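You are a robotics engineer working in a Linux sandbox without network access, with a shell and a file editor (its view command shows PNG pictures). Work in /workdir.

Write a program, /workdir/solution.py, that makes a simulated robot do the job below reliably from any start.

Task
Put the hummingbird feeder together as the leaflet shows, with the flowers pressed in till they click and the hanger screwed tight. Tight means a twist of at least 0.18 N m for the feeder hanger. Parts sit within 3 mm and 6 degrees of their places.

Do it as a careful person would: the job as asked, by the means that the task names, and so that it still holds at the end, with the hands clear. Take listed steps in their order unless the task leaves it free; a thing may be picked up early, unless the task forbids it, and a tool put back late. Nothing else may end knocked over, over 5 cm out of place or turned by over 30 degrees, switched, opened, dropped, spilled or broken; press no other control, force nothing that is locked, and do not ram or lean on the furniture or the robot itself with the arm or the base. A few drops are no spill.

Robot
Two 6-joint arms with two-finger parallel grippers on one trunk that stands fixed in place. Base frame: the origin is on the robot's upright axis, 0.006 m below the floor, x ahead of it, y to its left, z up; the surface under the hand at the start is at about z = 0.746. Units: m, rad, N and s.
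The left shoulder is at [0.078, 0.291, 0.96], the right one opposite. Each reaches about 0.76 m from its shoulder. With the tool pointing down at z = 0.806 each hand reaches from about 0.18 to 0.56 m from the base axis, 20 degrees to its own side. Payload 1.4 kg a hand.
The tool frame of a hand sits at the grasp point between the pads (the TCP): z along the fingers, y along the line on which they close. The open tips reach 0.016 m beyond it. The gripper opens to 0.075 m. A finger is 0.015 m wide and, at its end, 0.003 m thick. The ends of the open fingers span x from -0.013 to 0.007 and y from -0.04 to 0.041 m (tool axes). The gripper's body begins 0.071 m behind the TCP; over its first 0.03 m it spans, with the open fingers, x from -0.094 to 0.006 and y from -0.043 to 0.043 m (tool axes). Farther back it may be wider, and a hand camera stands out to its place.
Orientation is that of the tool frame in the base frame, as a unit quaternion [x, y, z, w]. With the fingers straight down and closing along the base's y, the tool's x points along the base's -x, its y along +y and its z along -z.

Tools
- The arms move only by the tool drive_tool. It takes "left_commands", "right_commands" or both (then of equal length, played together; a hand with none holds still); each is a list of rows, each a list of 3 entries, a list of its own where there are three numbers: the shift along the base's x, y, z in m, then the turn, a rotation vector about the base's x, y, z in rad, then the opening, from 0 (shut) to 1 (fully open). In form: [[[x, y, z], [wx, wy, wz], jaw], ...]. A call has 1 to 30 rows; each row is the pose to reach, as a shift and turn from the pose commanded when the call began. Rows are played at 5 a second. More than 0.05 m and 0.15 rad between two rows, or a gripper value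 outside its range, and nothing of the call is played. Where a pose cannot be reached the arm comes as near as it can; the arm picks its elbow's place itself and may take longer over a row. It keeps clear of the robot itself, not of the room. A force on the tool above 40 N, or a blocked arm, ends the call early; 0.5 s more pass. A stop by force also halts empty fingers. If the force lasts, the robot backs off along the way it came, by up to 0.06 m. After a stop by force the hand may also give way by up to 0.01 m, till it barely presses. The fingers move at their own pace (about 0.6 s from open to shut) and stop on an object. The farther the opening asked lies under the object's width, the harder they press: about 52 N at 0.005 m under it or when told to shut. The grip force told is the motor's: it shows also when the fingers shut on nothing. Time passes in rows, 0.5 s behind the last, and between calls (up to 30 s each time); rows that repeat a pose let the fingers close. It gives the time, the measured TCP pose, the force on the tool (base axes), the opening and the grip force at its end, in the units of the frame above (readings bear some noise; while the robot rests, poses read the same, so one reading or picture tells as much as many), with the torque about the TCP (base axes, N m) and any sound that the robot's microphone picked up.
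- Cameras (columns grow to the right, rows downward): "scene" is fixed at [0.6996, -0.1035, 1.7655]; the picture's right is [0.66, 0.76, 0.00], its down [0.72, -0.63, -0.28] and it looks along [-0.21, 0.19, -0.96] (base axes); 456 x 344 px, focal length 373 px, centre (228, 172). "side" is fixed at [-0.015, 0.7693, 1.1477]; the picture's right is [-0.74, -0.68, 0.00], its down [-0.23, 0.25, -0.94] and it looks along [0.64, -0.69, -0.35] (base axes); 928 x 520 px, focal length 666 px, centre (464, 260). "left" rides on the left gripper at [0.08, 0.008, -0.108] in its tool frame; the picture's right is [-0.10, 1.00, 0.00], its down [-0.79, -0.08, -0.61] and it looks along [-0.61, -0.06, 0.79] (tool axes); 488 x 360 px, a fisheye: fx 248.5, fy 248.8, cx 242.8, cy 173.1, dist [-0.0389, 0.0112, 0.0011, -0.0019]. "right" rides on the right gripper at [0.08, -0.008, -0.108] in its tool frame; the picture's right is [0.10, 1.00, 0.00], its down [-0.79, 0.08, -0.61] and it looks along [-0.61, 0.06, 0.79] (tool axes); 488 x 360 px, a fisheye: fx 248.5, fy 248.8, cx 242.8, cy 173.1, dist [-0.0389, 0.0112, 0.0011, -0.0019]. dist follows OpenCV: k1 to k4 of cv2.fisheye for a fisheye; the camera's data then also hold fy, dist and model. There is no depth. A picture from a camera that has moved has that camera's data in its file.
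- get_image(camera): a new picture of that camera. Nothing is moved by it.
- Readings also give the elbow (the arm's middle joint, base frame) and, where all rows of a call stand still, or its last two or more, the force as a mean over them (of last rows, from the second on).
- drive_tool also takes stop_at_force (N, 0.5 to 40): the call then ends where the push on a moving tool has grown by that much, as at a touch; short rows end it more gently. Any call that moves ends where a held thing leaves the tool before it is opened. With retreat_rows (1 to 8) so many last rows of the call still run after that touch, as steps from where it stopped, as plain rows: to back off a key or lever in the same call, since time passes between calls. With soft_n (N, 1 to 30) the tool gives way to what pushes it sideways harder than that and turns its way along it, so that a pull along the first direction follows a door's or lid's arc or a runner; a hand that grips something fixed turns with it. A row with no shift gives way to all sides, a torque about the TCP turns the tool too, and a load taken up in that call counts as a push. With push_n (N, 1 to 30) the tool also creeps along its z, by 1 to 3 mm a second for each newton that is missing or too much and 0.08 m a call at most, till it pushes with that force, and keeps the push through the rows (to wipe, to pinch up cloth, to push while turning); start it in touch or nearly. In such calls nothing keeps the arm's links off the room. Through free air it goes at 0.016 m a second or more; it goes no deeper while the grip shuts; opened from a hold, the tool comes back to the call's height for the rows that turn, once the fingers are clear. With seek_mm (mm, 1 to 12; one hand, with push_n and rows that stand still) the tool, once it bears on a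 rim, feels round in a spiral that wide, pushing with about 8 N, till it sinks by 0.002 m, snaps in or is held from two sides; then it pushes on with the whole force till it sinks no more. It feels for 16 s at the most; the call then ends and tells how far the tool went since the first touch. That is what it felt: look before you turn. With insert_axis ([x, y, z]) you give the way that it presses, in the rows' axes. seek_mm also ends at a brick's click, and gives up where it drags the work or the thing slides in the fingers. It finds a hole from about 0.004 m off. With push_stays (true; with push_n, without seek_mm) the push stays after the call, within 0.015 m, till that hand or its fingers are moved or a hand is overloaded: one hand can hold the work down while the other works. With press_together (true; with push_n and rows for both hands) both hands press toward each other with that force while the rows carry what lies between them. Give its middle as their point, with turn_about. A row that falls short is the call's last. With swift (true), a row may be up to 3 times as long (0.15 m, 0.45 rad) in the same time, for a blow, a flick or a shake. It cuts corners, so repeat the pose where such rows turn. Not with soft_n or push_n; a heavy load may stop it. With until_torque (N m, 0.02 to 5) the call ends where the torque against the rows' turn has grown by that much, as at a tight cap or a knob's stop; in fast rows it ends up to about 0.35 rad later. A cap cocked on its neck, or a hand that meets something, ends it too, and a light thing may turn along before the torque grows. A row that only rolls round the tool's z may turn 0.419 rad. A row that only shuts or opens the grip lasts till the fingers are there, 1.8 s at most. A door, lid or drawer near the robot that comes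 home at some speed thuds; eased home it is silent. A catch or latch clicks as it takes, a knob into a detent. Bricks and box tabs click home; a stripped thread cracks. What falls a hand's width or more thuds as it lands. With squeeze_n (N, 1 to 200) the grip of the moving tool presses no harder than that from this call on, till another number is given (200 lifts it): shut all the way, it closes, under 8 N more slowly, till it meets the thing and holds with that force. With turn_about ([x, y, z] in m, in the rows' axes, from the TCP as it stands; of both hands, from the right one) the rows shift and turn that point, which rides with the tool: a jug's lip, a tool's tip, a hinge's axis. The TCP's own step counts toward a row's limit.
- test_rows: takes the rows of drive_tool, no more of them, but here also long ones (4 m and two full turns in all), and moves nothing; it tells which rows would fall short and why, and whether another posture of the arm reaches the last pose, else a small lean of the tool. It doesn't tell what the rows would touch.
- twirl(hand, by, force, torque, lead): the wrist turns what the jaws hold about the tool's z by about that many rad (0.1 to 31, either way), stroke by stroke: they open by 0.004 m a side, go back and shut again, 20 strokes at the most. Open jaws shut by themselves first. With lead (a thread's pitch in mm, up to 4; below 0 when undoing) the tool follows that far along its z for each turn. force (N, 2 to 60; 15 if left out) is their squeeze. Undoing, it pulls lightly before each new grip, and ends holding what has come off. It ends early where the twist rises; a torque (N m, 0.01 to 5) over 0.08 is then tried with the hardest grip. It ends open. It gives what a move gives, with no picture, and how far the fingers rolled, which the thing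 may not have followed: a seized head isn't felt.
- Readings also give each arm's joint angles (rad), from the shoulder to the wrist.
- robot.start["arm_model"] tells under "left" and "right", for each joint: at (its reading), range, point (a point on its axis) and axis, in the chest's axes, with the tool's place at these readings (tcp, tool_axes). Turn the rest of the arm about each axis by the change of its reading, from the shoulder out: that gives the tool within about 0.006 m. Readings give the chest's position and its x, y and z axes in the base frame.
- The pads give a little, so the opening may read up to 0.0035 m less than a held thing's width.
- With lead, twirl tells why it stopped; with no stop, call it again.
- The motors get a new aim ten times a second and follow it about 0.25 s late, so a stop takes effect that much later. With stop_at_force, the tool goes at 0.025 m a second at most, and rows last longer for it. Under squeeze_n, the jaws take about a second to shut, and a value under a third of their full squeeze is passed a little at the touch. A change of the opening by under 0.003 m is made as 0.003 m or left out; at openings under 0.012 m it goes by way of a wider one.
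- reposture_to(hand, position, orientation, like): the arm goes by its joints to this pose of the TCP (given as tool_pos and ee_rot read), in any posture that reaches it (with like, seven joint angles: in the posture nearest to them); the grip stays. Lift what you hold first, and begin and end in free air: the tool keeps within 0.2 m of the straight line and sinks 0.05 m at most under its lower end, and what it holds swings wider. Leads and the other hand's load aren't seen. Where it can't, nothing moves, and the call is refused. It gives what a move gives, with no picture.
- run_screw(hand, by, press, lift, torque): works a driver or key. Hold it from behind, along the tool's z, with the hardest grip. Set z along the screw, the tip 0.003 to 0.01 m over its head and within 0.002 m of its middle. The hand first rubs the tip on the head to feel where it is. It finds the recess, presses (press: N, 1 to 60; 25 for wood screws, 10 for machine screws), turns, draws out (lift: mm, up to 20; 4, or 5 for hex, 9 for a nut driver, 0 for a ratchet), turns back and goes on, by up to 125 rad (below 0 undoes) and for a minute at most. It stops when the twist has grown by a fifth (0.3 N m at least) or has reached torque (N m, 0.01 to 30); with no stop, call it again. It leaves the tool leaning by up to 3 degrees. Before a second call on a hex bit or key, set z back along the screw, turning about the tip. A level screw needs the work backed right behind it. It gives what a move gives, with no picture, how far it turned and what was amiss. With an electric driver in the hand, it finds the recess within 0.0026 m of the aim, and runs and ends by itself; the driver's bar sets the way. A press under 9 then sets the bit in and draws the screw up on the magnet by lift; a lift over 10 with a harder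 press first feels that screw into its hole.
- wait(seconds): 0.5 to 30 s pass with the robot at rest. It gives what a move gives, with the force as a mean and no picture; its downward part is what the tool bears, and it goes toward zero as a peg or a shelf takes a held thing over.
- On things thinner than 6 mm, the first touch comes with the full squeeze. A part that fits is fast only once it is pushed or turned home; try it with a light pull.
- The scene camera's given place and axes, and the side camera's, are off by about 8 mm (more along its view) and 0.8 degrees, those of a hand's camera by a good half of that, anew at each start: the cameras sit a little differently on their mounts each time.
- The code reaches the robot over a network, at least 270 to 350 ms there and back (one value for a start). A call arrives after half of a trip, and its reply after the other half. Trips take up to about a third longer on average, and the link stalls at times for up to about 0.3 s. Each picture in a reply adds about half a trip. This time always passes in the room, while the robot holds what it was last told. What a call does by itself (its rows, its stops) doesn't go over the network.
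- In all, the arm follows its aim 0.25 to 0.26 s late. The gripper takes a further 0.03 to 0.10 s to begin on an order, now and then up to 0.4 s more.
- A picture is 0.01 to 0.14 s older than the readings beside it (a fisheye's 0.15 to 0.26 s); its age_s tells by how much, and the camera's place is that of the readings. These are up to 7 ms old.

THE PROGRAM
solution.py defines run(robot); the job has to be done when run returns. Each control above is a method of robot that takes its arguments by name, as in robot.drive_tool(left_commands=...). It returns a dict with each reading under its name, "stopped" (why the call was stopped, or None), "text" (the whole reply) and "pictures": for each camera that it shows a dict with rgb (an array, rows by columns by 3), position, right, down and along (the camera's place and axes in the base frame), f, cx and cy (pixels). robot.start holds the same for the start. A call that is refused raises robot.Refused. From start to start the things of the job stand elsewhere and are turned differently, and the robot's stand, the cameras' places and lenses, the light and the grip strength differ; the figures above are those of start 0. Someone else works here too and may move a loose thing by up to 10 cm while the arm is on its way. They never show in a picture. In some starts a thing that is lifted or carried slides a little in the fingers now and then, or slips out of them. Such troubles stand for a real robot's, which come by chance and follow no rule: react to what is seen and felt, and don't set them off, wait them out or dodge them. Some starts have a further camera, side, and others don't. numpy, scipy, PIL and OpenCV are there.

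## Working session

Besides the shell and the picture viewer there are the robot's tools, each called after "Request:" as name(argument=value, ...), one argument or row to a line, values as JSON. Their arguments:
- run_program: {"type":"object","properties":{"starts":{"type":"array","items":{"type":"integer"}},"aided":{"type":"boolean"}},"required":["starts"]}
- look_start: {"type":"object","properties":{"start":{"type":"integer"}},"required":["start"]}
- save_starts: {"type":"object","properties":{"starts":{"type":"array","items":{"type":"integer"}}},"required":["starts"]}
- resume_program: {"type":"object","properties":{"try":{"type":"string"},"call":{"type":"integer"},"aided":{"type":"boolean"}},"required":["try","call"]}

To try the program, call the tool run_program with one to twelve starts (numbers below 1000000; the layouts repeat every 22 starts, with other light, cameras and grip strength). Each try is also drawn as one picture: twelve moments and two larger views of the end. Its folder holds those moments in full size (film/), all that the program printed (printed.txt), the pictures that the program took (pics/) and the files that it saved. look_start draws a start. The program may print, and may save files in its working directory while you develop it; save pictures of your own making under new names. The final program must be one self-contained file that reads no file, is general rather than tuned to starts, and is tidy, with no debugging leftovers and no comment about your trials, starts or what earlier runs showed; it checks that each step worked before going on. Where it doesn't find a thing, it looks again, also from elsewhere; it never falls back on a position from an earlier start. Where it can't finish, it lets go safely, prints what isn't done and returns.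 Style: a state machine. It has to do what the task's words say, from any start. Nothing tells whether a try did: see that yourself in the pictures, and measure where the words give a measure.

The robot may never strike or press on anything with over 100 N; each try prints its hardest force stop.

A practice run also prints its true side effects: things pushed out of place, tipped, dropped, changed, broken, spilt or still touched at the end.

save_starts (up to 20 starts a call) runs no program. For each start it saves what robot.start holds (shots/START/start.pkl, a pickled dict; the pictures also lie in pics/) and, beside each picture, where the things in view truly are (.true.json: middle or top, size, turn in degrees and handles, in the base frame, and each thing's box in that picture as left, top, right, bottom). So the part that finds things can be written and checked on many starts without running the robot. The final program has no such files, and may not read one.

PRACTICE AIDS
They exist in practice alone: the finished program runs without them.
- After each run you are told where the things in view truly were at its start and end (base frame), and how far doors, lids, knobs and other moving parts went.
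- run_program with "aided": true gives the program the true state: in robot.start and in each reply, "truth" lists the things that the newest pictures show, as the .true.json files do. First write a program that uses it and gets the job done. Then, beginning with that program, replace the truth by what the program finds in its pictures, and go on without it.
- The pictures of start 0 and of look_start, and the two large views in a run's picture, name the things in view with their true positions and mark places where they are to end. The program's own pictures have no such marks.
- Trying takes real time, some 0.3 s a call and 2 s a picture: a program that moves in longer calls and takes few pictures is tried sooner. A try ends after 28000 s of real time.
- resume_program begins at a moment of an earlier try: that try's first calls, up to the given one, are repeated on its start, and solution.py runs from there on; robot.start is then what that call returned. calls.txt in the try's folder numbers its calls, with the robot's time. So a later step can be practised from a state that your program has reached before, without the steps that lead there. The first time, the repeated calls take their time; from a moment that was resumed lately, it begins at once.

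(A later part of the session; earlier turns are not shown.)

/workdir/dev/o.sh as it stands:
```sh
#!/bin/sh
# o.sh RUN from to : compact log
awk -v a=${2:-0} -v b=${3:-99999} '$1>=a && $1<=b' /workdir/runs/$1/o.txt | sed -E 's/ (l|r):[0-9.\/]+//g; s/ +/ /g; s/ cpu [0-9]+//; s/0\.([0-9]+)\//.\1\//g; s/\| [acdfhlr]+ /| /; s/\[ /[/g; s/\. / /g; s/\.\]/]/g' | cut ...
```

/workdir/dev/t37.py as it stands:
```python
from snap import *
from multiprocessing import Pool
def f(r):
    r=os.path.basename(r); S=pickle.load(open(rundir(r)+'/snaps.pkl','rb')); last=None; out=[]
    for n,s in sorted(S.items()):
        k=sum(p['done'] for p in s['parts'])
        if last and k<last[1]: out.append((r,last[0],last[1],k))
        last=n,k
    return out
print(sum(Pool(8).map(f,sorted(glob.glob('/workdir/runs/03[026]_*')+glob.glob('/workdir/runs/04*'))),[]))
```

Request:
run_program(
  starts=[6028,6030,6032,6036,6038,6039,6041,6044,6045,6046,6047,6048],
  aided=true,
)

```text
start 6028: the program ran to its end; ended at 967 s after 492 calls; force stops 0; side effects: none; picture: runs/042_start6028/film.png
truly, at the start (base frame, m): feeder dish middle [0.564, 0.195, 0.79], turned 179.0 degrees; feeder cover middle [0.413, 0.406, 0.765], turned -171.0 degrees; ant guard middle [0.691, 0.015, 0.758], turned 79.0 degrees; feeder flower middle [0.54, 0.05, 0.761], turned 109.0 degrees; feeder flower middle [0.574, -0.005, 0.761], turned 52.0 degrees; feeder flower middle [0.377, -0.046, 0.761], turned -145.0 degrees; feeder flower middle [0.529, -0.257, 0.761], turned 62.0 degrees; feeder flower middle [0.404, -0.225, 0.761], turned -165.0 degrees; feeder hanger middle [0.384, 0.131, 0.759], turned 11.0 degrees
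truly, at the end (base frame, m): feeder dish middle [0.316, 0.58, 0.79], turned -143.0 degrees; feeder cover middle [0.317, 0.58, 0.788], turned -173.0 degrees; ant guard middle [0.316, 0.581, 0.812], turned 131.0 degrees; feeder flower middle [0.356, 0.558, 0.784], turned 148.0 degrees; feeder flower middle [0.272, 0.575, 0.784], turned 116.0 degrees; feeder flower middle [0.298, 0.621, 0.784], turned 27.0 degrees; feeder flower middle [0.35, 0.611, 0.784], turned -168.0 degrees; feeder flower middle [0.308, 0.536, 0.784], turned -63.0 degrees; feeder hanger middle [0.316, 0.58, 0.856], turned -162.0 degrees
insert: the feeder is not where it was
The feeder is put together.

start 6030: the program ran to its end; ended at 911 s after 483 calls; force stops 0; side effects: none; picture: runs/042_start6030/film.png
truly, at the start (base frame, m): feeder dish middle [0.49, -0.049, 0.783], turned 84.0 degrees; feeder cover middle [0.557, 0.22, 0.758], turned -96.0 degrees; ant guard middle [0.575, -0.434, 0.751], turned 156.0 degrees; feeder flower middle [0.518, -0.185, 0.754], turned -112.0 degrees; feeder flower middle [0.433, -0.416, 0.754], turned 87.0 degrees; feeder flower middle [0.744, -0.135, 0.754], turned -86.0 degrees; feeder flower middle [0.361, -0.205, 0.754], turned -26.0 degrees; feeder flower middle [0.746, -0.068, 0.754], turned -141.0 degrees; feeder hanger middle [0.598, -0.282, 0.752], turned -10.0 degrees
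truly, at the end (base frame, m): feeder dish middle [0.331, -0.058, 0.783], turned 68.0 degrees; feeder cover middle [0.331, -0.058, 0.781], turned -164.0 degrees; ant guard middle [0.331, -0.059, 0.805], turned -178.0 degrees; feeder flower middle [0.287, -0.071, 0.778], turned -11.0 degrees; feeder flower middle [0.373, -0.074, 0.778], turned 118.0 degrees; feeder flower middle [0.305, -0.021, 0.778], turned -118.0 degrees; feeder flower middle [0.358, -0.023, 0.778], turned -28.0 degrees; feeder flower middle [0.329, -0.103, 0.778], turned 136.0 degrees; feeder hanger middle [0.331, -0.058, 0.85], turned 1.0 degrees
The feeder is put together.

start 6032: the program ran to its end; ended at 897 s after 467 calls; force stops 0; side effects: none; picture: runs/042_start6032/film.png
truly, at the start (base frame, m): feeder dish middle [0.503, 0.139, 0.79], turned 176.0 degrees; feeder cover middle [0.398, 0.366, 0.765], turned 119.0 degrees; ant guard middle [0.538, -0.024, 0.757], turned -143.0 degrees; feeder flower middle [0.484, -0.281, 0.761], turned 119.0 degrees; feeder flower middle [0.529, -0.145, 0.761], turned 102.0 degrees; feeder flower middle [0.647, -0.262, 0.761], turned 119.0 degrees; feeder flower middle [0.726, -0.092, 0.761], turned -6.0 degrees; feeder flower middle [0.34, -0.072, 0.761], turned -45.0 degrees; feeder hanger middle [0.419, -0.05, 0.758], turned -31.0 degrees
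truly, at the end (base frame, m): feeder dish middle [0.316, 0.07, 0.79], turned 124.0 degrees; feeder cover middle [0.316, 0.07, 0.788], turned 32.0 degrees; ant guard middle [0.316, 0.07, 0.811], turned -131.0 degrees; feeder flower middle [0.271, 0.074, 0.784], turned 123.0 degrees; feeder flower middle [0.354, 0.094, 0.784], turned 138.0 degrees; feeder flower middle [0.35, 0.042, 0.784], turned 115.0 degrees; feeder flower middle [0.305, 0.114, 0.784], turned 20.0 degrees; feeder flower middle [0.299, 0.029, 0.784], turned -56.0 degrees; feeder hanger middle [0.316, 0.07, 0.856], turned 180.0 degrees
The feeder is put together.

start 6036: the program ran to its end; ended at 1011 s after 516 calls; force stops 0; side effects: none; picture: runs/042_start6036/film.png
truly, at the start (base frame, m): feeder dish middle [0.469, -0.039, 0.782], turned 60.0 degrees; feeder cover middle [0.534, 0.217, 0.757], turned -106.0 degrees; ant guard middle [0.52, -0.228, 0.749], turned -26.0 degrees; feeder flower middle [0.452, -0.383, 0.753], turned -19.0 degrees; feeder flower middle [0.577, -0.358, 0.753], turned -104.0 degrees; feeder flower middle [0.603, -0.233, 0.753], turned 158.0 degrees; feeder flower middle [0.686, -0.284, 0.753], turned -123.0 degrees; feeder flower middle [0.692, -0.177, 0.753], turned -32.0 degrees; feeder hanger middle [0.554, -0.428, 0.751], turned 169.0 degrees
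truly, at the end (base frame, m): feeder dish middle [0.325, -0.027, 0.782], turned 54.0 degrees; feeder cover middle [0.325, -0.027, 0.78], turned -166.0 degrees; ant guard middle [0.325, -0.028, 0.803], turned -18.0 degrees; feeder flower middle [0.354, 0.007, 0.776], turned 94.0 degrees; feeder flower middle [0.367, -0.044, 0.776], turned -96.0 degrees; feeder flower middle [0.301, 0.011, 0.776], turned -97.0 degrees; feeder flower middle [0.322, -0.072, 0.776], turned -84.0 degrees; feeder flower middle [0.281, -0.038, 0.776], turned -8.0 degrees; feeder hanger middle [0.325, -0.027, 0.848], turned 158.0 degrees
grasp: stopped in row 7 (right hand): the held thing left the tool; the commanded pose is now the measured one
insert: stopped in row 15 (left hand): the held thing left the tool; the commanded pose is now the measured one
The feeder is put together.

start 6038: the program ran to its end; ended at 777 s after 415 calls; force stops 0; side effects: none; picture: runs/042_start6038/film.png
truly, at the start (base frame, m): feeder dish middle [0.469, 0.11, 0.779], turned -103.0 degrees; feeder cover middle [0.448, 0.407, 0.754], turned 152.0 degrees; ant guard middle [0.536, -0.15, 0.747], turned 119.0 degrees; feeder flower middle [0.673, 0.042, 0.75], turned -82.0 degrees; feeder flower middle [0.615, 0.039, 0.75], turned -162.0 degrees; feeder flower middle [0.417, -0.146, 0.75], turned 122.0 degrees; feeder flower middle [0.348, -0.036, 0.75], turned 103.0 degrees; feeder flower middle [0.263, -0.026, 0.75], turned -24.0 degrees; feeder hanger middle [0.677, 0.18, 0.748], turned -138.0 degrees
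truly, at the end (base frame, m): feeder dish middle [0.325, 0.125, 0.779], turned -146.0 degrees; feeder cover middle [0.325, 0.125, 0.777], turned 69.0 degrees; ant guard middle [0.325, 0.125, 0.801], turned 122.0 degrees; feeder flower middle [0.29, 0.153, 0.773], turned -165.0 degrees; feeder flower middle [0.37, 0.123, 0.773], turned 94.0 degrees; feeder flower middle [0.287, 0.1, 0.773], turned 136.0 degrees; feeder flower middle [0.341, 0.167, 0.773], turned 72.0 degrees; feeder flower middle [0.337, 0.082, 0.773], turned -39.0 degrees; feeder hanger middle [0.325, 0.125, 0.845], turned -97.0 degrees
The feeder is put together.

start 6039: the program ran to its end; ended at 776 s after 410 calls; force stops 0; side effects: none; picture: runs/042_start6039/film.png
truly, at the start (base frame, m): feeder dish middle [0.486, 0.085, 0.788], turned -35.0 degrees; feeder cover middle [0.387, 0.342, 0.763], turned 4.0 degrees; ant guard middle [0.596, -0.156, 0.755], turned -139.0 degrees; feeder flower middle [0.379, -0.096, 0.759], turned 47.0 degrees; feeder flower middle [0.607, -0.233, 0.759], turned -19.0 degrees; feeder flower middle [0.38, -0.403, 0.759], turned -6.0 degrees; feeder flower middle [0.282, -0.193, 0.759], turned -132.0 degrees; feeder flower middle [0.536, -0.289, 0.759], turned 36.0 degrees; feeder hanger middle [0.5, -0.12, 0.756], turned -167.0 degrees
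truly, at the end (base frame, m): feeder dish middle [0.321, 0.064, 0.788], turned -66.0 degrees; feeder cover middle [0.321, 0.064, 0.786], turned -65.0 degrees; ant guard middle [0.321, 0.064, 0.809], turned -112.0 degrees; feeder flower middle [0.366, 0.07, 0.782], turned 46.0 degrees; feeder flower middle [0.34, 0.023, 0.782], turned -36.0 degrees; feeder flower middle [0.329, 0.108, 0.782], turned 52.0 degrees; feeder flower middle [0.288, 0.033, 0.782], turned -147.0 degrees; feeder flower middle [0.282, 0.085, 0.782], turned 42.0 degrees; feeder hanger middle [0.321, 0.064, 0.854], turned -44.0 degrees
The feeder is put together.

start 6041: the program ran to its end; ended at 891 s after 461 calls; force stops 0; side effects: none; picture: runs/042_start6041/film.png
truly, at the start (base frame, m): feeder dish middle [0.574, 0.073, 0.787], turned 76.0 degrees; feeder cover middle [0.542, 0.38, 0.762], turned 9.0 degrees; ant guard middle [0.647, -0.104, 0.754], turned 154.0 degrees; feeder flower middle [0.383, -0.315, 0.758], turned -26.0 degrees; feeder flower middle [0.541, -0.23, 0.758], turned -59.0 degrees; feeder flower middle [0.29, -0.068, 0.758], turned -152.0 degrees; feeder flower middle [0.403, 0.021, 0.758], turned 157.0 degrees; feeder flower middle [0.293, 0.052, 0.758], turned 147.0 degrees; feeder hanger middle [0.296, -0.307, 0.756], turned 18.0 degrees
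truly, at the end (base frame, m): feeder dish middle [0.333, 0.174, 0.787], turned 24.0 degrees; feeder cover middle [0.334, 0.174, 0.785], turned -80.0 degrees; ant guard middle [0.334, 0.174, 0.808], turned 146.0 degrees; feeder flower middle [0.294, 0.152, 0.781], turned -27.0 degrees; feeder flower middle [0.353, 0.214, 0.781], turned 66.0 degrees; feeder flower middle [0.378, 0.168, 0.781], turned -142.0 degrees; feeder flower middle [0.301, 0.205, 0.781], turned 122.0 degrees; feeder flower middle [0.342, 0.129, 0.781], turned 146.0 degrees; feeder hanger middle [0.333, 0.174, 0.853], turned 98.0 degrees
set_down: stopped in row 4 (right hand): the held thing left the tool; the commanded pose is now the measured one
set_down: stopped in row 27 (right hand): the held thing left the tool; the commanded pose is now the measured one
The feeder is put together.

start 6044: the program ran to its end; ended at 891 s after 458 calls; force stops 0; side effects: none; picture: runs/042_start6044/film.png
truly, at the start (base frame, m): feeder dish middle [0.487, 0.082, 0.778], turned 23.0 degrees; feeder cover middle [0.515, 0.315, 0.753], turned 15.0 degrees; ant guard middle [0.581, -0.082, 0.746], turned 104.0 degrees; feeder flower middle [0.377, -0.167, 0.749], turned 53.0 degrees; feeder flower middle [0.459, -0.239, 0.746], turned -67.0 degrees; feeder flower middle [0.313, -0.227, 0.749], turned 6.0 degrees; feeder flower middle [0.68, -0.274, 0.749], turned 143.0 degrees; feeder flower middle [0.649, -0.06, 0.749], turned -1.0 degrees; feeder hanger middle [0.566, -0.24, 0.747], turned 31.0 degrees
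truly, at the end (base frame, m): feeder dish middle [0.315, 0.011, 0.778], turned -11.0 degrees; feeder cover middle [0.314, 0.011, 0.776], turned -46.0 degrees; ant guard middle [0.314, 0.011, 0.8], turned 115.0 degrees; feeder flower middle [0.355, 0.031, 0.772], turned 81.0 degrees; feeder flower middle [0.308, 0.056, 0.772], turned -18.0 degrees; feeder flower middle [0.293, -0.028, 0.772], turned 4.0 degrees; feeder flower middle [0.346, -0.021, 0.772], turned -130.0 degrees; feeder flower middle [0.27, 0.019, 0.772], turned 23.0 degrees; feeder hanger middle [0.315, 0.011, 0.844], turned -51.0 degrees
The feeder is put together.

start 6045: the program ran to its end; ended at 829 s after 446 calls; force stops 0; side effects: none; picture: runs/042_start6045/film.png
truly, at the start (base frame, m): feeder dish middle [0.563, 0.186, 0.781], turned -30.0 degrees; feeder cover middle [0.419, 0.447, 0.756], turned -113.0 degrees; ant guard middle [0.622, -0.023, 0.749], turned -77.0 degrees; feeder flower middle [0.407, 0.056, 0.752], turned 144.0 degrees; feeder flower middle [0.398, 0.171, 0.752], turned 140.0 degrees; feeder flower middle [0.376, 0.268, 0.752], turned -106.0 degrees; feeder flower middle [0.299, 0.199, 0.752], turned -27.0 degrees; feeder flower middle [0.638, -0.242, 0.752], turned 25.0 degrees; feeder hanger middle [0.445, -0.184, 0.75], turned 126.0 degrees
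truly, at the end (base frame, m): feeder dish middle [0.304, -0.061, 0.781], turned -112.0 degrees; feeder cover middle [0.304, -0.061, 0.779], turned 120.0 degrees; ant guard middle [0.304, -0.061, 0.803], turned -82.0 degrees; feeder flower middle [0.26, -0.07, 0.775], turned 43.0 degrees; feeder flower middle [0.299, -0.105, 0.775], turned 41.0 degrees; feeder flower middle [0.334, -0.027, 0.775], turned 154.0 degrees; feeder flower middle [0.281, -0.022, 0.775], turned -83.0 degrees; feeder flower middle [0.345, -0.079, 0.775], turned 34.0 degrees; feeder hanger middle [0.304, -0.061, 0.847], turned -178.0 degrees
The feeder is put together.

start 6046: the program ran to its end; ended at 923 s after 478 calls; force stops 0; side effects: none; picture: runs/042_start6046/film.png
truly, at the start (base frame, m): feeder dish middle [0.574, 0.061, 0.776], turned 177.0 degrees; feeder cover middle [0.557, 0.329, 0.751], turned 72.0 degrees; ant guard middle [0.63, -0.232, 0.744], turned -109.0 degrees; feeder flower middle [0.536, -0.264, 0.747], turned 139.0 degrees; feeder flower middle [0.404, -0.255, 0.747], turned 161.0 degrees; feeder flower middle [0.593, -0.303, 0.747], turned 15.0 degrees; feeder flower middle [0.489, -0.115, 0.747], turned 118.0 degrees; feeder flower middle [0.346, 0.037, 0.747], turned -130.0 degrees; feeder hanger middle [0.369, -0.351, 0.745], turned -66.0 degrees
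truly, at the end (base frame, m): feeder dish middle [0.296, -0.116, 0.776], turned -6.0 degrees; feeder cover middle [0.297, -0.116, 0.774], turned -134.0 degrees; ant guard middle [0.296, -0.116, 0.797], turned 127.0 degrees; feeder flower middle [0.256, -0.096, 0.77], turned -164.0 degrees; feeder flower middle [0.265, -0.148, 0.77], turned 38.0 degrees; feeder flower middle [0.303, -0.072, 0.77], turned -92.0 degrees; feeder flower middle [0.318, -0.156, 0.77], turned 3.0 degrees; feeder flower middle [0.341, -0.108, 0.77], turned 64.0 degrees; feeder hanger middle [0.296, -0.116, 0.842], turned -173.0 degrees
The feeder is put together.

start 6047: the program ran to its end; ended at 925 s after 475 calls; force stops 0; side effects: none; picture: runs/042_start6047/film.png
truly, at the start (base frame, m): feeder dish middle [0.603, -0.033, 0.778], turned -104.0 degrees; feeder cover middle [0.5, 0.343, 0.753], turned -65.0 degrees; ant guard middle [0.383, -0.265, 0.746], turned 103.0 degrees; feeder flower middle [0.574, 0.163, 0.749], turned -14.0 degrees; feeder flower middle [0.567, 0.209, 0.749], turned -1.0 degrees; feeder flower middle [0.271, -0.124, 0.749], turned 162.0 degrees; feeder flower middle [0.369, -0.141, 0.749], turned 112.0 degrees; feeder flower middle [0.395, 0.181, 0.749], turned 174.0 degrees; feeder hanger middle [0.607, -0.263, 0.747], turned 26.0 degrees
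truly, at the end (base frame, m): feeder dish middle [0.312, 0.058, 0.778], turned -101.0 degrees; feeder cover middle [0.312, 0.059, 0.776], turned -137.0 degrees; ant guard middle [0.312, 0.059, 0.799], turned 137.0 degrees; feeder flower middle [0.32, 0.103, 0.772], turned -70.0 degrees; feeder flower middle [0.357, 0.064, 0.772], turned -12.0 degrees; feeder flower middle [0.331, 0.018, 0.772], turned 136.0 degrees; feeder flower middle [0.279, 0.028, 0.772], turned 115.0 degrees; feeder flower middle [0.273, 0.081, 0.772], turned -92.0 degrees; feeder hanger middle [0.312, 0.058, 0.844], turned -157.0 degrees
approach: the flower is not where it was
Not done: no click was heard from 1 of the flowers

start 6048: the program ran to its end; ended at 894 s after 446 calls; force stops 0; side effects: none; picture: runs/042_start6048/film.png
truly, at the start (base frame, m): feeder dish middle [0.417, 0.178, 0.782], turned 2.0 degrees; feeder cover middle [0.656, 0.352, 0.757], turned -119.0 degrees; ant guard middle [0.567, 0.186, 0.749], turned -101.0 degrees; feeder flower middle [0.588, 0.048, 0.753], turned 155.0 degrees; feeder flower middle [0.424, -0.055, 0.753], turned 122.0 degrees; feeder flower middle [0.375, 0.03, 0.753], turned -137.0 degrees; feeder flower middle [0.725, 0.02, 0.753], turned 61.0 degrees; feeder flower middle [0.492, -0.039, 0.753], turned -17.0 degrees; feeder hanger middle [0.425, -0.18, 0.751], turned -120.0 degrees
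truly, at the end (base frame, m): feeder dish middle [0.406, 0.176, 0.782], turned -5.0 degrees; feeder cover middle [0.406, 0.176, 0.78], turned -149.0 degrees; ant guard middle [0.405, 0.175, 0.803], turned -108.0 degrees; feeder flower middle [0.372, 0.206, 0.776], turned 165.0 degrees; feeder flower middle [0.416, 0.133, 0.776], turned 131.0 degrees; feeder flower middle [0.451, 0.173, 0.776], turned -116.0 degrees; feeder flower middle [0.424, 0.218, 0.776], turned -98.0 degrees; feeder flower middle [0.368, 0.153, 0.776], turned 7.0 degrees; feeder hanger middle [0.406, 0.176, 0.848], turned 6.0 degrees
The feeder is put together.
```

```bash
cd /workdir/dev; cp -r ../src src_042; python3 t37.py; ./o.sh 042_start6047 | grep "snap\|pop\|== PRESS\|SETBACK\|== VERIFY f\|removed" | cut -c1-90; ./o.sh 042_start6028 | grep -B6 -A12 "SETBACK" | cut -c1-120
```

```text
[('036_start5025', 470, 7, 1), ('041_start6008', 268, 5, 4)]
100 == VERIFY flower t 187
101 == PRESS flower t 187
107 push 7 dev [-0.5 1.4 -0.8] F [-0 0 6] M -0.02 snap
108 push 0 dev [-0.7 -0.0 0.4] F [2 -0 3] M -0.02 snap
140 == VERIFY flower t 256
141 == PRESS flower t 256
148 push 11 dev [-2.0 0.8 -1.5] F [0 1 9] M 0.03 snap
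149 push 0 dev [0.4 1.0 0.2] F [-1 -0 2] M 0.0 snap
156 removed flower [400 183 738]
156 removed flower [400 183 738]
156 !! SETBACK approach the flower is not where it was
161 removed flower [573 210 738]
183 == VERIFY flower t 333
184 == PRESS flower t 333
190 push 7 dev [-0.6 1.6 -1.5] F [-0 0 8] M 0.03 snap
191 push 0 dev [-0.5 0.7 -0.3] F [1 -1 0] M 0.04 snap
219 == VERIFY flower t 390
220 == PRESS flower t 390
225 push 11 dev [0.2 0.3 -1.0] F [-0 -0 10] M -0.02 snap
226 push 0 dev [0.7 -0.3 0.4] F [-1 0 3] M 0.02 snap
274 == VERIFY flower t 515
275 == PRESS flower t 515
280 push 11 dev [1.0 0.2 -1.1] F [0 -0 9] M -0.01 snap
281 push 0 dev [-0.3 -0.8 0.7] F [-1 1 2] M -0.01 snap
58 shut [30.4] 49.4
60 look l90 C80 d80 a89 | [405 406 790] t1 e[-5 -0 -3] T1
60 == CARRY cover t 119
60 goal l [318 597 798] y45 p20 t-0 r0 g20 c0.1 INSERT
60 == INSERT cover t 119
62 scout left C74 | miss [318 595 870] t0 e[-6 1 -2] T0
62 !! SETBACK insert the feeder is not where it was
62 == RECOVER cover t 123
63 push 0 dev [-1.1 -1.5 -0.1] F [-0 -1 -1] M 0.02
64 scout scene l81 r85 d97 a91 | miss [318 595 869] t0 e[-6 0 -2] T0
64 == SET_DOWN cover t 126
66 scout left C78 d81 h78 a82 f59 | miss [371 363 792] t0 e[-6 -0 -2] T0
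67 push 0 dev [-0.6 -0.2 -0.3] F [-0 0 0] M 0.0
68 push 0 dev [-0.7 -2.2 -1.7] F [1 -1 -1] M 0.0
69 push 0 dev [1.1 -1.9 -0.5] F [-0 0 0] M -0.01
72 scout left C88 d84 h72 a77 | miss [370 358 763] t0 e[-6 -0 -2] T0
72 == CHOOSE cover t 142
73 scout scene l80 r81 d97 C94 a94 | miss [370 358 763] t0 e[-6 -0 -2] T0
73 == APPROACH cover t 142
```

```bash
cd /workdir; ls; wc -l src/*; cat dev/mk.sh; cat src/i_job.py
```

```text
dev
pics
runs
shots
solution.py
src
start0
   177 src/a_geometry.py
   106 src/b_picture.py
   264 src/c_shapes.py
   118 src/d_fit.py
   471 src/e_world.py
    52 src/f_relief.py
   226 src/f_scout.py
   212 src/g_plan.py
   281 src/h_rig.py
   576 src/i_job.py
  2483 total
#!/bin/sh
cd /workdir
if [ -z "$1" ]; then cat src/*.py > solution.py; else cat src/*.py dev/aid.py dev/pack.py dev/rec.py $(for f in "$@"; do echo dev/$f; done) > solution.py; fi
python3 -m py_compile solution.py && rm -rf __pycache__
# ---------------------------------------------------------------------------
# The state machine
# ---------------------------------------------------------------------------
class State(Enum):
    SURVEY = "survey"            # find the large things and calibrate the arms on them
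    SEARCH = "search"            # inspect unexplained colour; sweep the table for what is missing
    CHOOSE = "choose"            # take the leaflet's next step
    APPROACH = "approach"        # plan a grasp and look at the part from just above it
    RAKE = "rake"                # draw a part nearer that is too far away to grasp
    GRASP = "grasp"
    CARRY = "carry"              # to the feeder, or to a free spot for a better grasp
    SET_DOWN = "set_down"
    INSERT = "insert"            # over the rod, into a port or onto the stud
    VERIFY = "verify"            # see that the part sits in its place
    PRESS = "press"              # a flower, till it clicks
    SCREW = "screw"              # the hanger, by one stroke
    CHECK = "check"              # look the finished feeder over
    RECOVER = "recover"
    GIVE_UP = "give_up"
    DONE = "done"


# Heights (mm) over its seat: where a part's foot meets a rim on its way down, and where that way ends.
DESCENTS = {COVER: (58, 46, -1), FLOWER: (10.7, 4), GUARD: (27, 15, -1), HANGER: (11, 4)}
# Places that together cover the table: arm, bearing (degrees, outward) and distance.
SWEEP = [(hand, *place) for hand in HANDS for place in
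         ((-35, 0.3), (-35, 0.55), (-10, 0.62), (-5, 0.42), (15, 0.6), (10, 0.22), (35, 0.45), (70, 0.32))]
PROUD = 3.5 * MM                 # a flower or the hanger stands so high over its seat before it is driven home
TIGHT = 0.25                     # N m, with a margin over the 0.18 that is asked
HARDEST = 33                     # N, the hardest push
MAX_SETBACKS, MAX_STEPS = 25, 500


class Job(Rig):
    """Each state is a method that does one step, checks it and returns the next state."""

    def __init__(self, robot):
        super().__init__(robot)
        self.arms = list(self.world.arms.values())
        self.arm, self.part = self.arms[0], None         # the arm at work, and the part that it works on
        self.pick = self.goal = None                     # the holds in which that is taken and let go
        self.planned, self.proper = None, True           # the pose that the pick is for; False: a mere pinch
        self.dish_place = None                           # where the dish is being moved to
        self.clues, self.inspected, self.swept = [], [], 0
        self.screwed, self.twists = 0.0, [0.0]           # how far the hanger has turned, and against what
        self.setbacks = 0

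    def run(self):
        state = State.SURVEY
        for _ in range(MAX_STEPS):
            if state is State.DONE:
                return
            try:
                state = getattr(self, state.value)()
            except Exception as setback:         # an unforeseen fault is met like any other setback
                print(f"{state.value}: {setback}")
                self.setbacks += 1
                state = State.RECOVER if self.setbacks < MAX_SETBACKS else State.GIVE_UP
        self.give_up()

    @property
    def dish(self):
        return self.world.one(DISH)

    @property
    def holding(self):
        return self.part in self.world.parts and self.part.holder is self.arm

    def jostled(self, shift, turn):
        """Allows for the feeder having slid (mm) and turned (degrees) under a touch."""
        self.world.loosen(self.dish, spread_of([shift, shift, 0], [0, 0, turn]))
        for cover in (part for part in self.world.all(COVER) if part.holder is self.dish):
            self.world.loosen(cover, spread_of([0.2, 0.2, 0], [0, 0, turn]))

    # -- finding the parts ---------------------------------------------------
    def survey(self):
        world = self.world
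        for camera in ("scene", *HANDS):
            if not world.all(RACK):
                self.scout(camera)
        for arm in sorted(self.arms, key=lambda arm: -arm.side * arm.tool[1, 3]):
            self.park(arm)
        self.clues = self.scout("scene").clues()
        for arm in self.arms:
            marks = [world.middle(part) for part in world.parts if part.shape in (DISH, COVER, RACK)]
            marks = sorted(marks, key=arm.kinematics.distance) or [np.array([0.45, 0.15 * arm.side, world.table])]
            for opening in (45 * MM, FULL_OPENING):
                self.open(arm, opening)
                world.see_fingers(self.picture(arm.name))
            for mark, distance, swing in zip((marks[:2] * 3), (0.32, 0.26, 0.22), (0, -0.3, 0.4)):
                scout = self.view(mark, [arm], distance, swing * arm.side)
                if scout:
                    world.see_fingers(scout.picture)
        return State.SEARCH

    def fresh(self, clues, inspected):
        """The clues that have not been inspected and that no known part accounts for."""
        small = [part for part in self.world.parts if part.shape.extent < 0.05]
        return [clue for clue in clues if all(norm((clue - place)[:2]) > 0.02 for place in inspected)
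                and all(norm((clue - self.world.middle(part))[:2]) > part.shape.extent + 6 * MM for part in small)]

    def inspect(self, clue):
        """Looks at a clue, and from other sides too while it stays hidden or unexplained."""
        self.inspected.append(clue)
        for scout in filter(None, (self.view(clue, self.arms, 0.19, swing) for swing in (0, 0.9, -0.9))):
            hidden = [clue] if self.world.screen(scout.picture, [])(clue[None])[0] else []
            if all(norm((other - clue)[:2]) > 0.05 for other in self.fresh(scout.clues() + hidden, [])):
                break

    def search(self):
        world = self.world
        self.clues = sorted(self.fresh(self.clues, self.inspected), key=lambda clue: norm(clue - self.arm.tool[:3, 3]))
        if self.clues and world.missing():
            self.inspect(self.clues[0])
            return State.SEARCH
        stuck = any(all(part.done for part in world.all(shape)) for shape in [RACK, DISH] + world.unfinished()[:1])
        if self.swept < len(SWEEP) * (2 if stuck else bool(world.missing() and self.part is None)):
            if self.swept % 8 == 0:
                for arm in self.arms:
                    self.park(arm)
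                self.clues, self.inspected = self.scout("scene").clues(), []
            hand, bearing, distance = SWEEP[self.swept % len(SWEEP)]
            arm, self.swept = world.arms[hand], self.swept + 1
            place = arm.kinematics.base + distance * rot(EZ * bearing * DEG * arm.side)[:, 0]
            scout = self.view(np.r_[place[:2], world.table], [arm], 0.28)
            self.clues += scout.clues() if scout else []
            world.fallen.update(shape for shape in world.missing() if shape in SEATS)
            return State.SEARCH
        if stuck:
            return State.GIVE_UP
        self.swept = 0
        return State.CHOOSE

    # -- choosing what to do -------------------------------------------------
    def choose(self):
        world = self.world
        if not world.unfinished():
            return State.CHECK
        self.clues = self.fresh(self.scout("scene").clues(), self.inspected)
        parts = [part for part in world.all(world.unfinished()[0]) if not part.done]
        if self.clues or not parts:
            return State.SEARCH
        self.part = min(parts, key=lambda part: (
            part.holder is None, len(part.failures) // 3, world.rests(part),
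            world.reach(world.middle(part)) + 0.1 * tilt_of(world.pose(part))))
        movable = (self.part.holder or world.rests(self.part)) and not any(part.holder for part in world.all(HANGER))
        self.dish_place = self.better_dish_place() if movable and len(self.dish.failures) < 4 else None
        if self.dish_place is not None:
            self.part = self.dish
        return State.VERIFY if self.part.holder else State.APPROACH

    def better_dish_place(self):
        """A free place where the feeder is much easier to work on, or None."""
        world, relief = self.world, Relief(self.world, 1.5 * MM, self.dish)
        places = np.vstack([world.middle(self.dish)[:2], world.table_places()])
        room, reach = relief.room(places), world.reach(places)
        cost = over(reach, 0.39, 0.03) + over(0.31, reach, 0.03) + over(0.15, room, 0.035)
        cost += sum(over(0.27, (at[:2] - places) @ way[:2], 0.03) for at, way in world.walls())
        cost += over(0.155, places[:, 0] - PLATFORM.corners[:, 0].max(), 0.022)
        cost += over(norm(places - places[0], axis=1), 0.1, 0.3)
        cost[1:][room[1:] < 0.11] = np.inf
        for part in (part for part in world.parts if part.shape in SEATS and not part.done):
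            ways = [over(arm.kinematics.distance(places), 0.42, 0.12) for arm in self.arms
                    if arm.kinematics.distance(world.middle(part)) < 0.62]
            cost += np.min([np.full(len(places), 2.0)] + ways, 0)
            near = norm(places - world.middle(part)[:2], axis=1) < DISH.radius + part.shape.extent + 0.06
            cost += 4 * max(len(part.failures) - 1, 0) * near
        return places[cost.argmin()] if cost.min() < cost[0] - (3 if COVER in world.unfinished() else 6) else None

    def planner(self):
        """A planner for the part that knows the holds in which it can reach its goal."""
        world, shape = self.world, self.part.shape
        planner = Planner(world, self.part)
        if shape is DISH:
            planner.add_goals(planner.holds(DISH.resting(self.dish_place, world.table, 0)))
            return planner
        for holder, point in world.seats(shape):
            at = pose(apply(world.pose(holder), point) + EZ * PROUD)
            if shape is HANGER:          # upright, with room for a half turn clockwise
                for arm in self.arms:
                    yaws = arm.kinematics.bearing(at[:3, 3]) + np.array([90, 45, 0, -45, -90]) * DEG
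                    holds = [hold for hold in planner.holds(at, yaws, [0.0]) if hold.arm is arm]
                    planner.add_goals([holds[0].dearer(holds[2].cost)] if len(holds) == len(yaws) else [])
            else:                        # tipped forward, so that the camera sees under the part
                holds = planner.holds(at, pitches=np.arange(0, 46, 5) * DEG)
                solids, gap = world.solids([self.part]), apply(at, circle(7, DESCENTS[shape][0] + 3, 8))
                for hold in holds:
                    blind = hidden_by(solids, (hold.tool @ hold.arm.mount)[:3, 3], gap).any()
                    planner.add_goals([hold.dearer(((hold.pitch - 20 * DEG) / (18 * DEG))**2 + 3 * blind)])
        return planner

    # -- moving a part -------------------------------------------------------
    def approach(self):
        world, part, planner = self.world, self.part, self.planner()
        self.pick, self.proper = planner.best_pick(), True
        if part is not self.dish and (self.pick is None or self.pick.cost > 5):
            for rough in filter(None, (planner.best_haul(), planner.best_rake())):
                if self.pick is None or rough.cost < self.pick.cost - 1:
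                    self.pick, self.proper = rough, False
        if self.pick is None:
            raise Setback(f"no way to take up the {part.shape.name}")
        self.arm, self.planned = self.pick.arm, world.pose(part)
        self.servos[self.arm].opening = min(self.pick.opening + 14 * MM, FULL_OPENING)
        self.travel(self.arm, moved(self.pick.tool, EZ * HOVER))
        scout = self.scout(self.arm.name)
        if part in world.parts and scout.hides(part):
            raise Setback(f"the {part.shape.name} cannot be seen from here")
        if part not in world.parts or not scout.support(part):
            self.lose(part)
            raise Setback(f"the {part.shape.name} is not where it was")
        change = step_to(self.planned, world.pose(part))
        if (norm(change[:3]) > 6 * MM or angle_between(self.planned[:3, 2], world.pose(part)[:3, 2]) > 10 * DEG
                or not self.clear(self.grasp_pose(), self.pick.opening)):
            return State.APPROACH
        return State.RAKE if self.pick.grip is RAKE_GRIP else State.GRASP

    def clear(self, tool, opening):
        return Relief(self.world, 0, self.part).clearance(tool[None], gripper_at(opening).points)[0] > 0

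    def lose(self, part):
        """Forgets a part's place, and has the search begin there."""
        self.clues, self.inspected = [np.r_[self.world.middle(part)[:2], self.world.table + 0.015]], []
        if part.shape is not DISH:
            self.world.remove(part)
            self.world.fallen.add(part.shape)

    def grasp_pose(self, back=0.0):
        """The planned grasp, carried over to where the part is now seen, and drawn up in the fingers' plane."""
        now, lever = self.world.pose(self.part), EZ * self.pick.grip.height
        turn = turn_onto(self.planned[:3, 2], now[:3, 2])[2] if abs(now[2, 2]) < 0.7 and self.proper else 0.0
        tool = self.pick._replace(point=self.pick.point + apply(now, lever) - apply(self.planned, lever),
                                  yaw=self.pick.yaw + turn).tool
        return moved(tool, back * unit(EZ - tool[2, 1] * tool[:3, 1]))

    def rake(self):
        world, part, arm = self.world, self.part, self.arm
        self.servos[arm].opening = 0.0
        for height in (18 * MM, 9 * MM):
            self.settle(arm, moved(self.grasp_pose(), EZ * height), 2 * MM, 3)
            self.look(arm, part)
        tool, reach = self.grasp_pose(), world.reach(world.middle(part))
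        way = -0.05 * rot(EZ * self.pick.yaw)[:, 0]
        self.glide(arm, tool, 0.003, free=False)
        self.bear_down(arm, 1.2)
        self.glide(arm, moved(tool, way), 0.005, push=1.2, free=False)
        self.bear_down(arm, 0)
        self.rise(arm, HOVER)
        world.put_down(part, moved(world.pose(part), way), 8)
        if not self.scout(arm.name).support(part) or world.reach(world.middle(part)) > reach - 0.01:
            raise Setback(f"the {part.shape.name} has not slid along with the fingertips")
        return State.CHOOSE

    def grasp(self):
        world, part, arm = self.world, self.part, self.arm
        self.servos[arm].opening = self.pick.opening
        stops = ((40, 3), (24, 1.5), (12, 1.5), (0, 1.5)) if self.pick.roll else ((16, 2.5), (0, 1.2))
< truncated lines 281-289 >
...ise Setback(f"the {part.shape.name} is not between the fingers")
        self.shut(arm)
        if not self.grips(part.shape):
            raise Setback(f"the fingers missed the {part.shape.name}")
        self.take(part)
        self.rise(arm, 0.03)
        self.draw_out(arm)
        self.look(arm, part)
        self.goal = None
        return State.CARRY if self.proper else State.SET_DOWN

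    def grips(self, shape):
        """Whether the fingers' opening fits this shape."""
        return 0.35 * GRIPS[shape].width < self.arm.width < GRIPS[shape].width + (3 if self.proper else 8) * MM

    def take(self, part):
        """The shut fingers have centred the part between them."""
        self.world.attach(part, self.arm)
        self.world.loosen(part, spread_of([0.8, 1.5, 0.8], [1.5, 1.5, 1.5], self.arm.tool[:3, :3]))
        if part.shape is FLOWER:
            part.spin_known = False
            self.world.loosen(part, spread_of([0] * 3, [2, 2, 10], self.world.pose(part)[:3, :3]))

    def carry(self):
        local = self.part.local
        slid = wrap(np.arctan2(-local[0, 2], -local[2, 2]) - self.pick.pitch + self.pick.tilt)
        held = self.pick._replace(pitch=self.pick.pitch + slid * (abs(slid) > 6 * DEG))
        self.goal, final = self.planner().best_release(held)
        if self.goal is None:
            raise Setback(f"no place for the {self.part.shape.name} as it is held")
        return State.INSERT if final and self.part is not self.dish else State.SET_DOWN

    def plumb(self, hold):
        """The pose of the part in the hand when it has the hold's tilt and place."""
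        at = hold.tool @ self.part.local
        at = pose(axes=rot(turn_onto(at[:3, 2], -tool_axes(hold.yaw, hold.tilt)[:, 2])) @ at[:3, :3])
        return moved(at, hold.point - at[:3, 2] * hold.grip.height)

    def watch(self):
        """Scouts from over the goal; the part in the hand may have slid on the way."""
        world, part, arm = self.world, self.part, self.arm
        world.loosen(part, spread_of([0.7, 0.3, 0.7], [1, 3, 1], arm.tool[:3, :3]))
        scout = self.scout(arm.name)
        if not scout.support(part):
            scout.fits.update(self.look(arm, part))
        if not self.grips(part.shape):
            raise Setback(f"the {part.shape.name} has left the fingers")
        return scout

    def set_down(self):
        world, part, arm = self.world, self.part, self.arm

        def lowest(at):              # of the load, and of the fingers once they have opened
            return apply(at, np.vstack([self.load_points(arm), gripper_at(self.pick.opening).points]))[:, 2].min()

        def tool(height):
            at = self.plumb(hold) @ inv(part.local) if self.goal else hold.tool
            return moved(at, EZ * (world.table + height - lowest(at)))

        hold = self.goal or Planner(world, part).best_drop(
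            self.pick, self.pick.point[2] - lowest(self.pick.tool) + 2 * MM, np.inf) or self.pick

        self.travel(arm, tool(0.03))
        self.watch()
        if self.headroom(arm, tool(0)) < -6 * MM:
            raise Setback("the place to set down is taken")
        for gap in (17 * MM, 6 * MM, 0):
            self.glide(arm, tool(gap), 0.004, free=False)
            if self.held_up(arm) > 5 * MM:
                break
        world.attach(part, None)
        self.open(arm, hold.opening)
        self.rise(arm, HOVER)
        at = world.pose(part)
        foot, fall = apply(at, part.shape.points), part.shape.rest_near(at) - tilt_of(at)
        world.put_down(part, turned(at, unit(cross(EZ, at[:3, 2])) * fall, foot[foot[:, 2].argmin()]), 4)
        if not self.scout(arm.name).support(part) and part in world.parts:
            self.view(world.middle(part), self.arms)
        return State.CHOOSE

    # -- putting the feeder together -----------------------------------------
    def insert(self):
        world, part, arm, hold = self.world, self.part, self.arm, self.goal
        seat = min(world.seats(part.shape), key=lambda seat: norm(apply(world.pose(seat[0]), seat[1]) - hold.point))
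        if part.shape is COVER:          # a port over a spoke, as in the leaflet
            spin = inv(world.pose(self.dish)) @ self.plumb(hold)
            hold = hold._replace(yaw=hold.yaw - wrap(np.arctan2(spin[1, 0], spin[0, 0]), 18 * DEG))
        *rims, end = DESCENTS[part.shape]
        top = rims[0] + 5

        def tool(height):
            place = apply(world.pose(seat[0]), seat[1]) + EZ * height * MM
            return pose(place, self.plumb(hold)[:3, :3]) @ inv(part.local)

        def shows_feeder(fits):
            return any(fit.good for thing, fit in fits.items() if self.dish in (thing, thing.holder))

        self.travel(arm, tool(top + 20))
        scout = self.watch()
        if seat[0] not in world.parts or not shows_feeder(scout.fits):
            raise Setback("the feeder is not where it was")
        if scout.fits[part].support < 0.35 and len(part.failures) < 4:
            raise Setback(f"the {part.shape.name} has slid in the fingers")
        for _ in range(4):
            for tries in (1, 2, 3):
                if norm((tool(0) - hold.tool)[:2, 3]) > 0.025:
                    return State.CARRY
                self.settle(arm, tool(top), 1 * MM, tries)
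                if tries < 3 and not shows_feeder(self.look(arm, part, self.dish)):
                    raise Setback("the feeder has shifted")
            if self.held_up(arm) > 5 * MM:
                raise Setback(f"something is in the way of the {part.shape.name}")
            if all(self.feel_in(arm, tool(rim)) for rim in rims):
                self.glide(arm, tool(end), free=False)
                if step_to(tool(end), arm.tool)[2] < 3.5 * MM:
                    break
            self.glide(arm, moved(arm.tool, EZ * step_to(arm.tool, tool(top + 4))[2]))
            self.jostled(3, 3)
            world.loosen(part, spread_of([0.7] * 3, [1, 3, 1], arm.tool[:3, :3]))
        else:
            raise Setback(f"the {part.shape.name} does not go in")
        self.jostled(3, 3)
        if part.shape is HANGER:
            self.screwed, self.twists = 0.0, [0.0]
            return State.SCREW
        world.put_in(part, seat, 1.5)
        self.open(arm, hold.opening)
        self.rise(arm, 0.025 if part.shape is FLOWER else HOVER)
        return State.VERIFY

    def seated(self, part, fits):
        """Whether the part has been seen in its place on the feeder."""
        height = SEATS[part.shape] + (PORTS[0, 2] if part.shape is FLOWER else 0)
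        return (part in fits and fits[part].good and tilt_of(part.local) < 5 * DEG
                and abs(part.local[2, 3] - height) < (4 if part.shape is HANGER and not part.done else 2.5) * MM)

    def verify(self):
        world, part = self.world, self.part
        fits = self.look(self.arm, self.dish)
        for swing in (0, 0.8):
            if not self.seated(part, fits):
                scout = self.view(world.middle(part), self.arms, 0.17, swing)
                fits = scout.fits if scout else fits
        if not self.seated(part, fits):
            self.lose(part)
            raise Setback(f"the {part.shape.name} is not in its place")
        part.done = part.shape in (COVER, GUARD) or part.clicked
        return State.CHOOSE if part.done else State.PRESS if part.shape is FLOWER else State.SCREW

    def press(self):
        world, flower = self.world, self.part
        holds = Planner(world, flower).holds(moved(world.pose(flower), EZ * PROUD), pitches=np.arange(15, 46, 5) * DEG)
        if not holds:
            raise Setback("no way to press the flower")
        hold = min(holds, key=lambda hold: hold.cost + hold.pitch - 3 * self.can_push(hold.arm, hold.tool, HARDEST)
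                   + norm(step_to(hold.arm.tool, hold.tool) * [9, 9, 9, 1, 1, 1]))
        arm = self.arm = hold.arm

        def tool(height):            # the edge of the shut fingertips over the flower's middle
            top = apply(world.pose(flower), EZ * FLOWER.height) + EZ * height
            return pose(top, hold.tool[:3, :3]) @ pose(np.array([-6, 0, -16]) * MM)

        self.servos[arm].opening = 0.0
        self.travel(arm, tool(0.022))
        self.settle(arm, tool(8 * MM), 1.5 * MM)
        self.glide(arm, tool(-1 * MM), 0.003, free=False)
        for push in (7, 11, 15, 20, 25, 29):
            self.bear_down(arm, push)
            flower.clicked = "snap" in " ".join(self.sounds).split("pop")[-1]
            if flower.clicked:
                break
        self.bear_down(arm, 0)
        self.sounds.clear()
        self.rise(arm, 0.03)
        self.open(arm, 60 * MM)
        self.jostled(3, 4)
        world.loosen(flower, spread_of([0.3, 0.3, 1], [1, 1, 3]))
        flower.presses += 1
        if not self.seated(flower, self.look(arm, self.dish)):
            return State.VERIFY
        if not flower.clicked and flower.presses < 2:
            raise Setback("the flower has not clicked")
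        flower.done = True
        return State.CHOOSE

    def screw(self):
        world, hanger = self.world, self.part
        arm = self.arm = hanger.holder if self.holding else min(
            self.arms, key=lambda arm: arm.kinematics.distance(world.middle(self.dish)) - 0.1 * (arm is self.arm))
        bearing, seat = arm.kinematics.bearing(world.middle(self.dish)), (self.dish, EZ * SEATS[HANGER])

        def tool(angle):
            proud = max(3 * MM - self.screwed / (2 * np.pi) * MM, 0)
            point = apply(world.pose(self.dish), seat[1] + EZ * (proud + GRIPS[HANGER].height))
            return Hold(point, bearing + angle * DEG, 0.0, 0.0, GRIPS[HANGER]).tool

        def turn(start, end, push, offset=np.eye(4)):
            angles = np.linspace(start, end, int(abs(end - start) / 7) + 2)[1:]
            path = [arm.joints_for(tool(angle) @ offset) for angle in angles]
            self.follow(arm, path + path[-1:], push, free=False)

        angles = [angle for angle in range(90, -91, -10) if self.can_push(arm, tool(angle), HARDEST)]
        if len(angles) < 3:
            raise Setback("no room to turn the hanger")
        first, last = angles[0], angles[-1]
        angle = 90 if self.holding else first
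        if not self.holding:
            self.servos[arm].opening = 44 * MM
            if norm(step_to(arm.tool, tool(angle)) * [1, 1, 1, 0.05, 0.05, 0.05]) > 0.015:
                self.travel(arm, moved(tool(angle), EZ * 0.08))
                self.look(arm, self.dish)
            self.settle(arm, tool(angle), 1.5 * MM)
            self.shut(arm)
            if not self.grips(HANGER):
                raise Setback("the fingers missed the hanger")
        grip = inv(arm.tool) @ world.pose(hanger)
        offset = pose(-apply(grip, EZ * GRIPS[HANGER].height) * [1, 0, 0])
        world.put_in(hanger, seat, 1.5)

        # Once the thread has caught, a firm push keeps the dish from turning along.
        push = 9 if self.screwed < 2.5 * np.pi else 28 if self.screwed < 8.5 * np.pi else HARDEST
        self.bear_down(arm, push)
        while angle > last and not hanger.done:
            step = min(60 if push < 20 else 30 if self.twists[-1] < TIGHT / 2 else 12, angle - last)
            turn(angle, angle - step, push, offset)
            angle, self.screwed = angle - step, self.screwed + step * DEG
            self.twists.append(arm.moment[2])
            hanger.done = sum(twist > TIGHT for twist in self.twists[-4:]) >= 2
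        self.bear_down(arm, 0)
        self.open(arm, 44 * MM)
        self.jostled(4, 10)
        self.dish.spin_known = False
        if hanger.done:
            self.rise(arm, 0.09)
            return State.CHOOSE
        if self.screwed > 16 * np.pi:
            raise Setback("the hanger does not come tight")
        turn(angle, first, 0)
        self.look(arm, self.dish)
        return State.SCREW

    def check(self):
        world = self.world
        unseen = [part for part in world.parts if part.done]
        for swing in (0, 0.9, -0.9):
            scout = self.view(world.middle(self.dish), self.arms, 0.22, swing) if unseen else None
            unseen = [part for part in unseen if not (scout and self.seated(part, scout.fits))]
        for part in unseen:
            part.done = part.clicked     # a flower that has clicked is in, unless its port is seen to be empty
        if world.unfinished():
            raise Setback(f"the {world.unfinished()[0].name} is not seen in its place")
        for arm in self.arms:
            self.park(arm)
        silent = sum(not flower.clicked for flower in world.all(FLOWER))
        print(f"Not done: no click was heard from {silent} of the flowers" if silent else "The feeder is put together.")
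        return State.DONE

    # -- when things go wrong ------------------------------------------------
    def lift_clear(self):
        headroom = self.headroom(self.arm, self.arm.tool)
        if self.held_up(self.arm) > 3 * MM:
            headroom = min(headroom, 0)
        if headroom < 0.02:
            self.rise(self.arm, min(0.03 - headroom, 0.1))

    def recover(self):
        world, part, arm = self.world, self.part, self.arm
        if part is None:
            return State.SURVEY
        part.failures.append(self.pick.tool if self.pick else arm.tool)
        self.jostled(2, 2)
        world.forget_spins(self.dish)
        self.bear_down(arm, 0)
        if self.holding and self.grips(part.shape):
            self.lift_clear()
            self.scout("scene")
            self.goal = None
            return State.SET_DOWN
        if self.holding:
            if part is self.dish:
                world.put_down(part, DISH.resting(world.middle(part), world.table, 0, rotvec(world.pose(part))[2]), 10)
            self.lose(part)
        self.open(arm, max(arm.width, GRIPS[part.shape].width + 12 * MM))
        self.lift_clear()
        if part in world.parts:
            scout = self.view(world.middle(part), self.arms, swing=0.5 * (-1)**len(part.failures))
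            if scout and part.holder is None and not scout.support(part):
                self.lose(part)
        elif self.clues:
            scout = self.view(self.clues.pop(), [arm], 0.24)
            self.clues = scout.clues() if scout else []
        return State.SEARCH

    def give_up(self):
        """Lowers what is held till it rests on something, lets go and clears the hands."""
        arm = self.arm
        try:
            if self.holding:
                self.glide(arm, moved(arm.tool, -EZ * max(self.headroom(arm, arm.tool), 0)), free=False)
                self.world.attach(self.part, None)
            self.open(arm, arm.width + 15 * MM)
            self.lift_clear()
            for arm in self.arms:
                self.park(arm)
        except Setback as setback:
            print(f"give_up: {setback}")
        print("Not done: " + ", ".join(shape.name for shape in self.world.unfinished()))
        return State.DONE


def run(robot):
    Job(robot).run()
```

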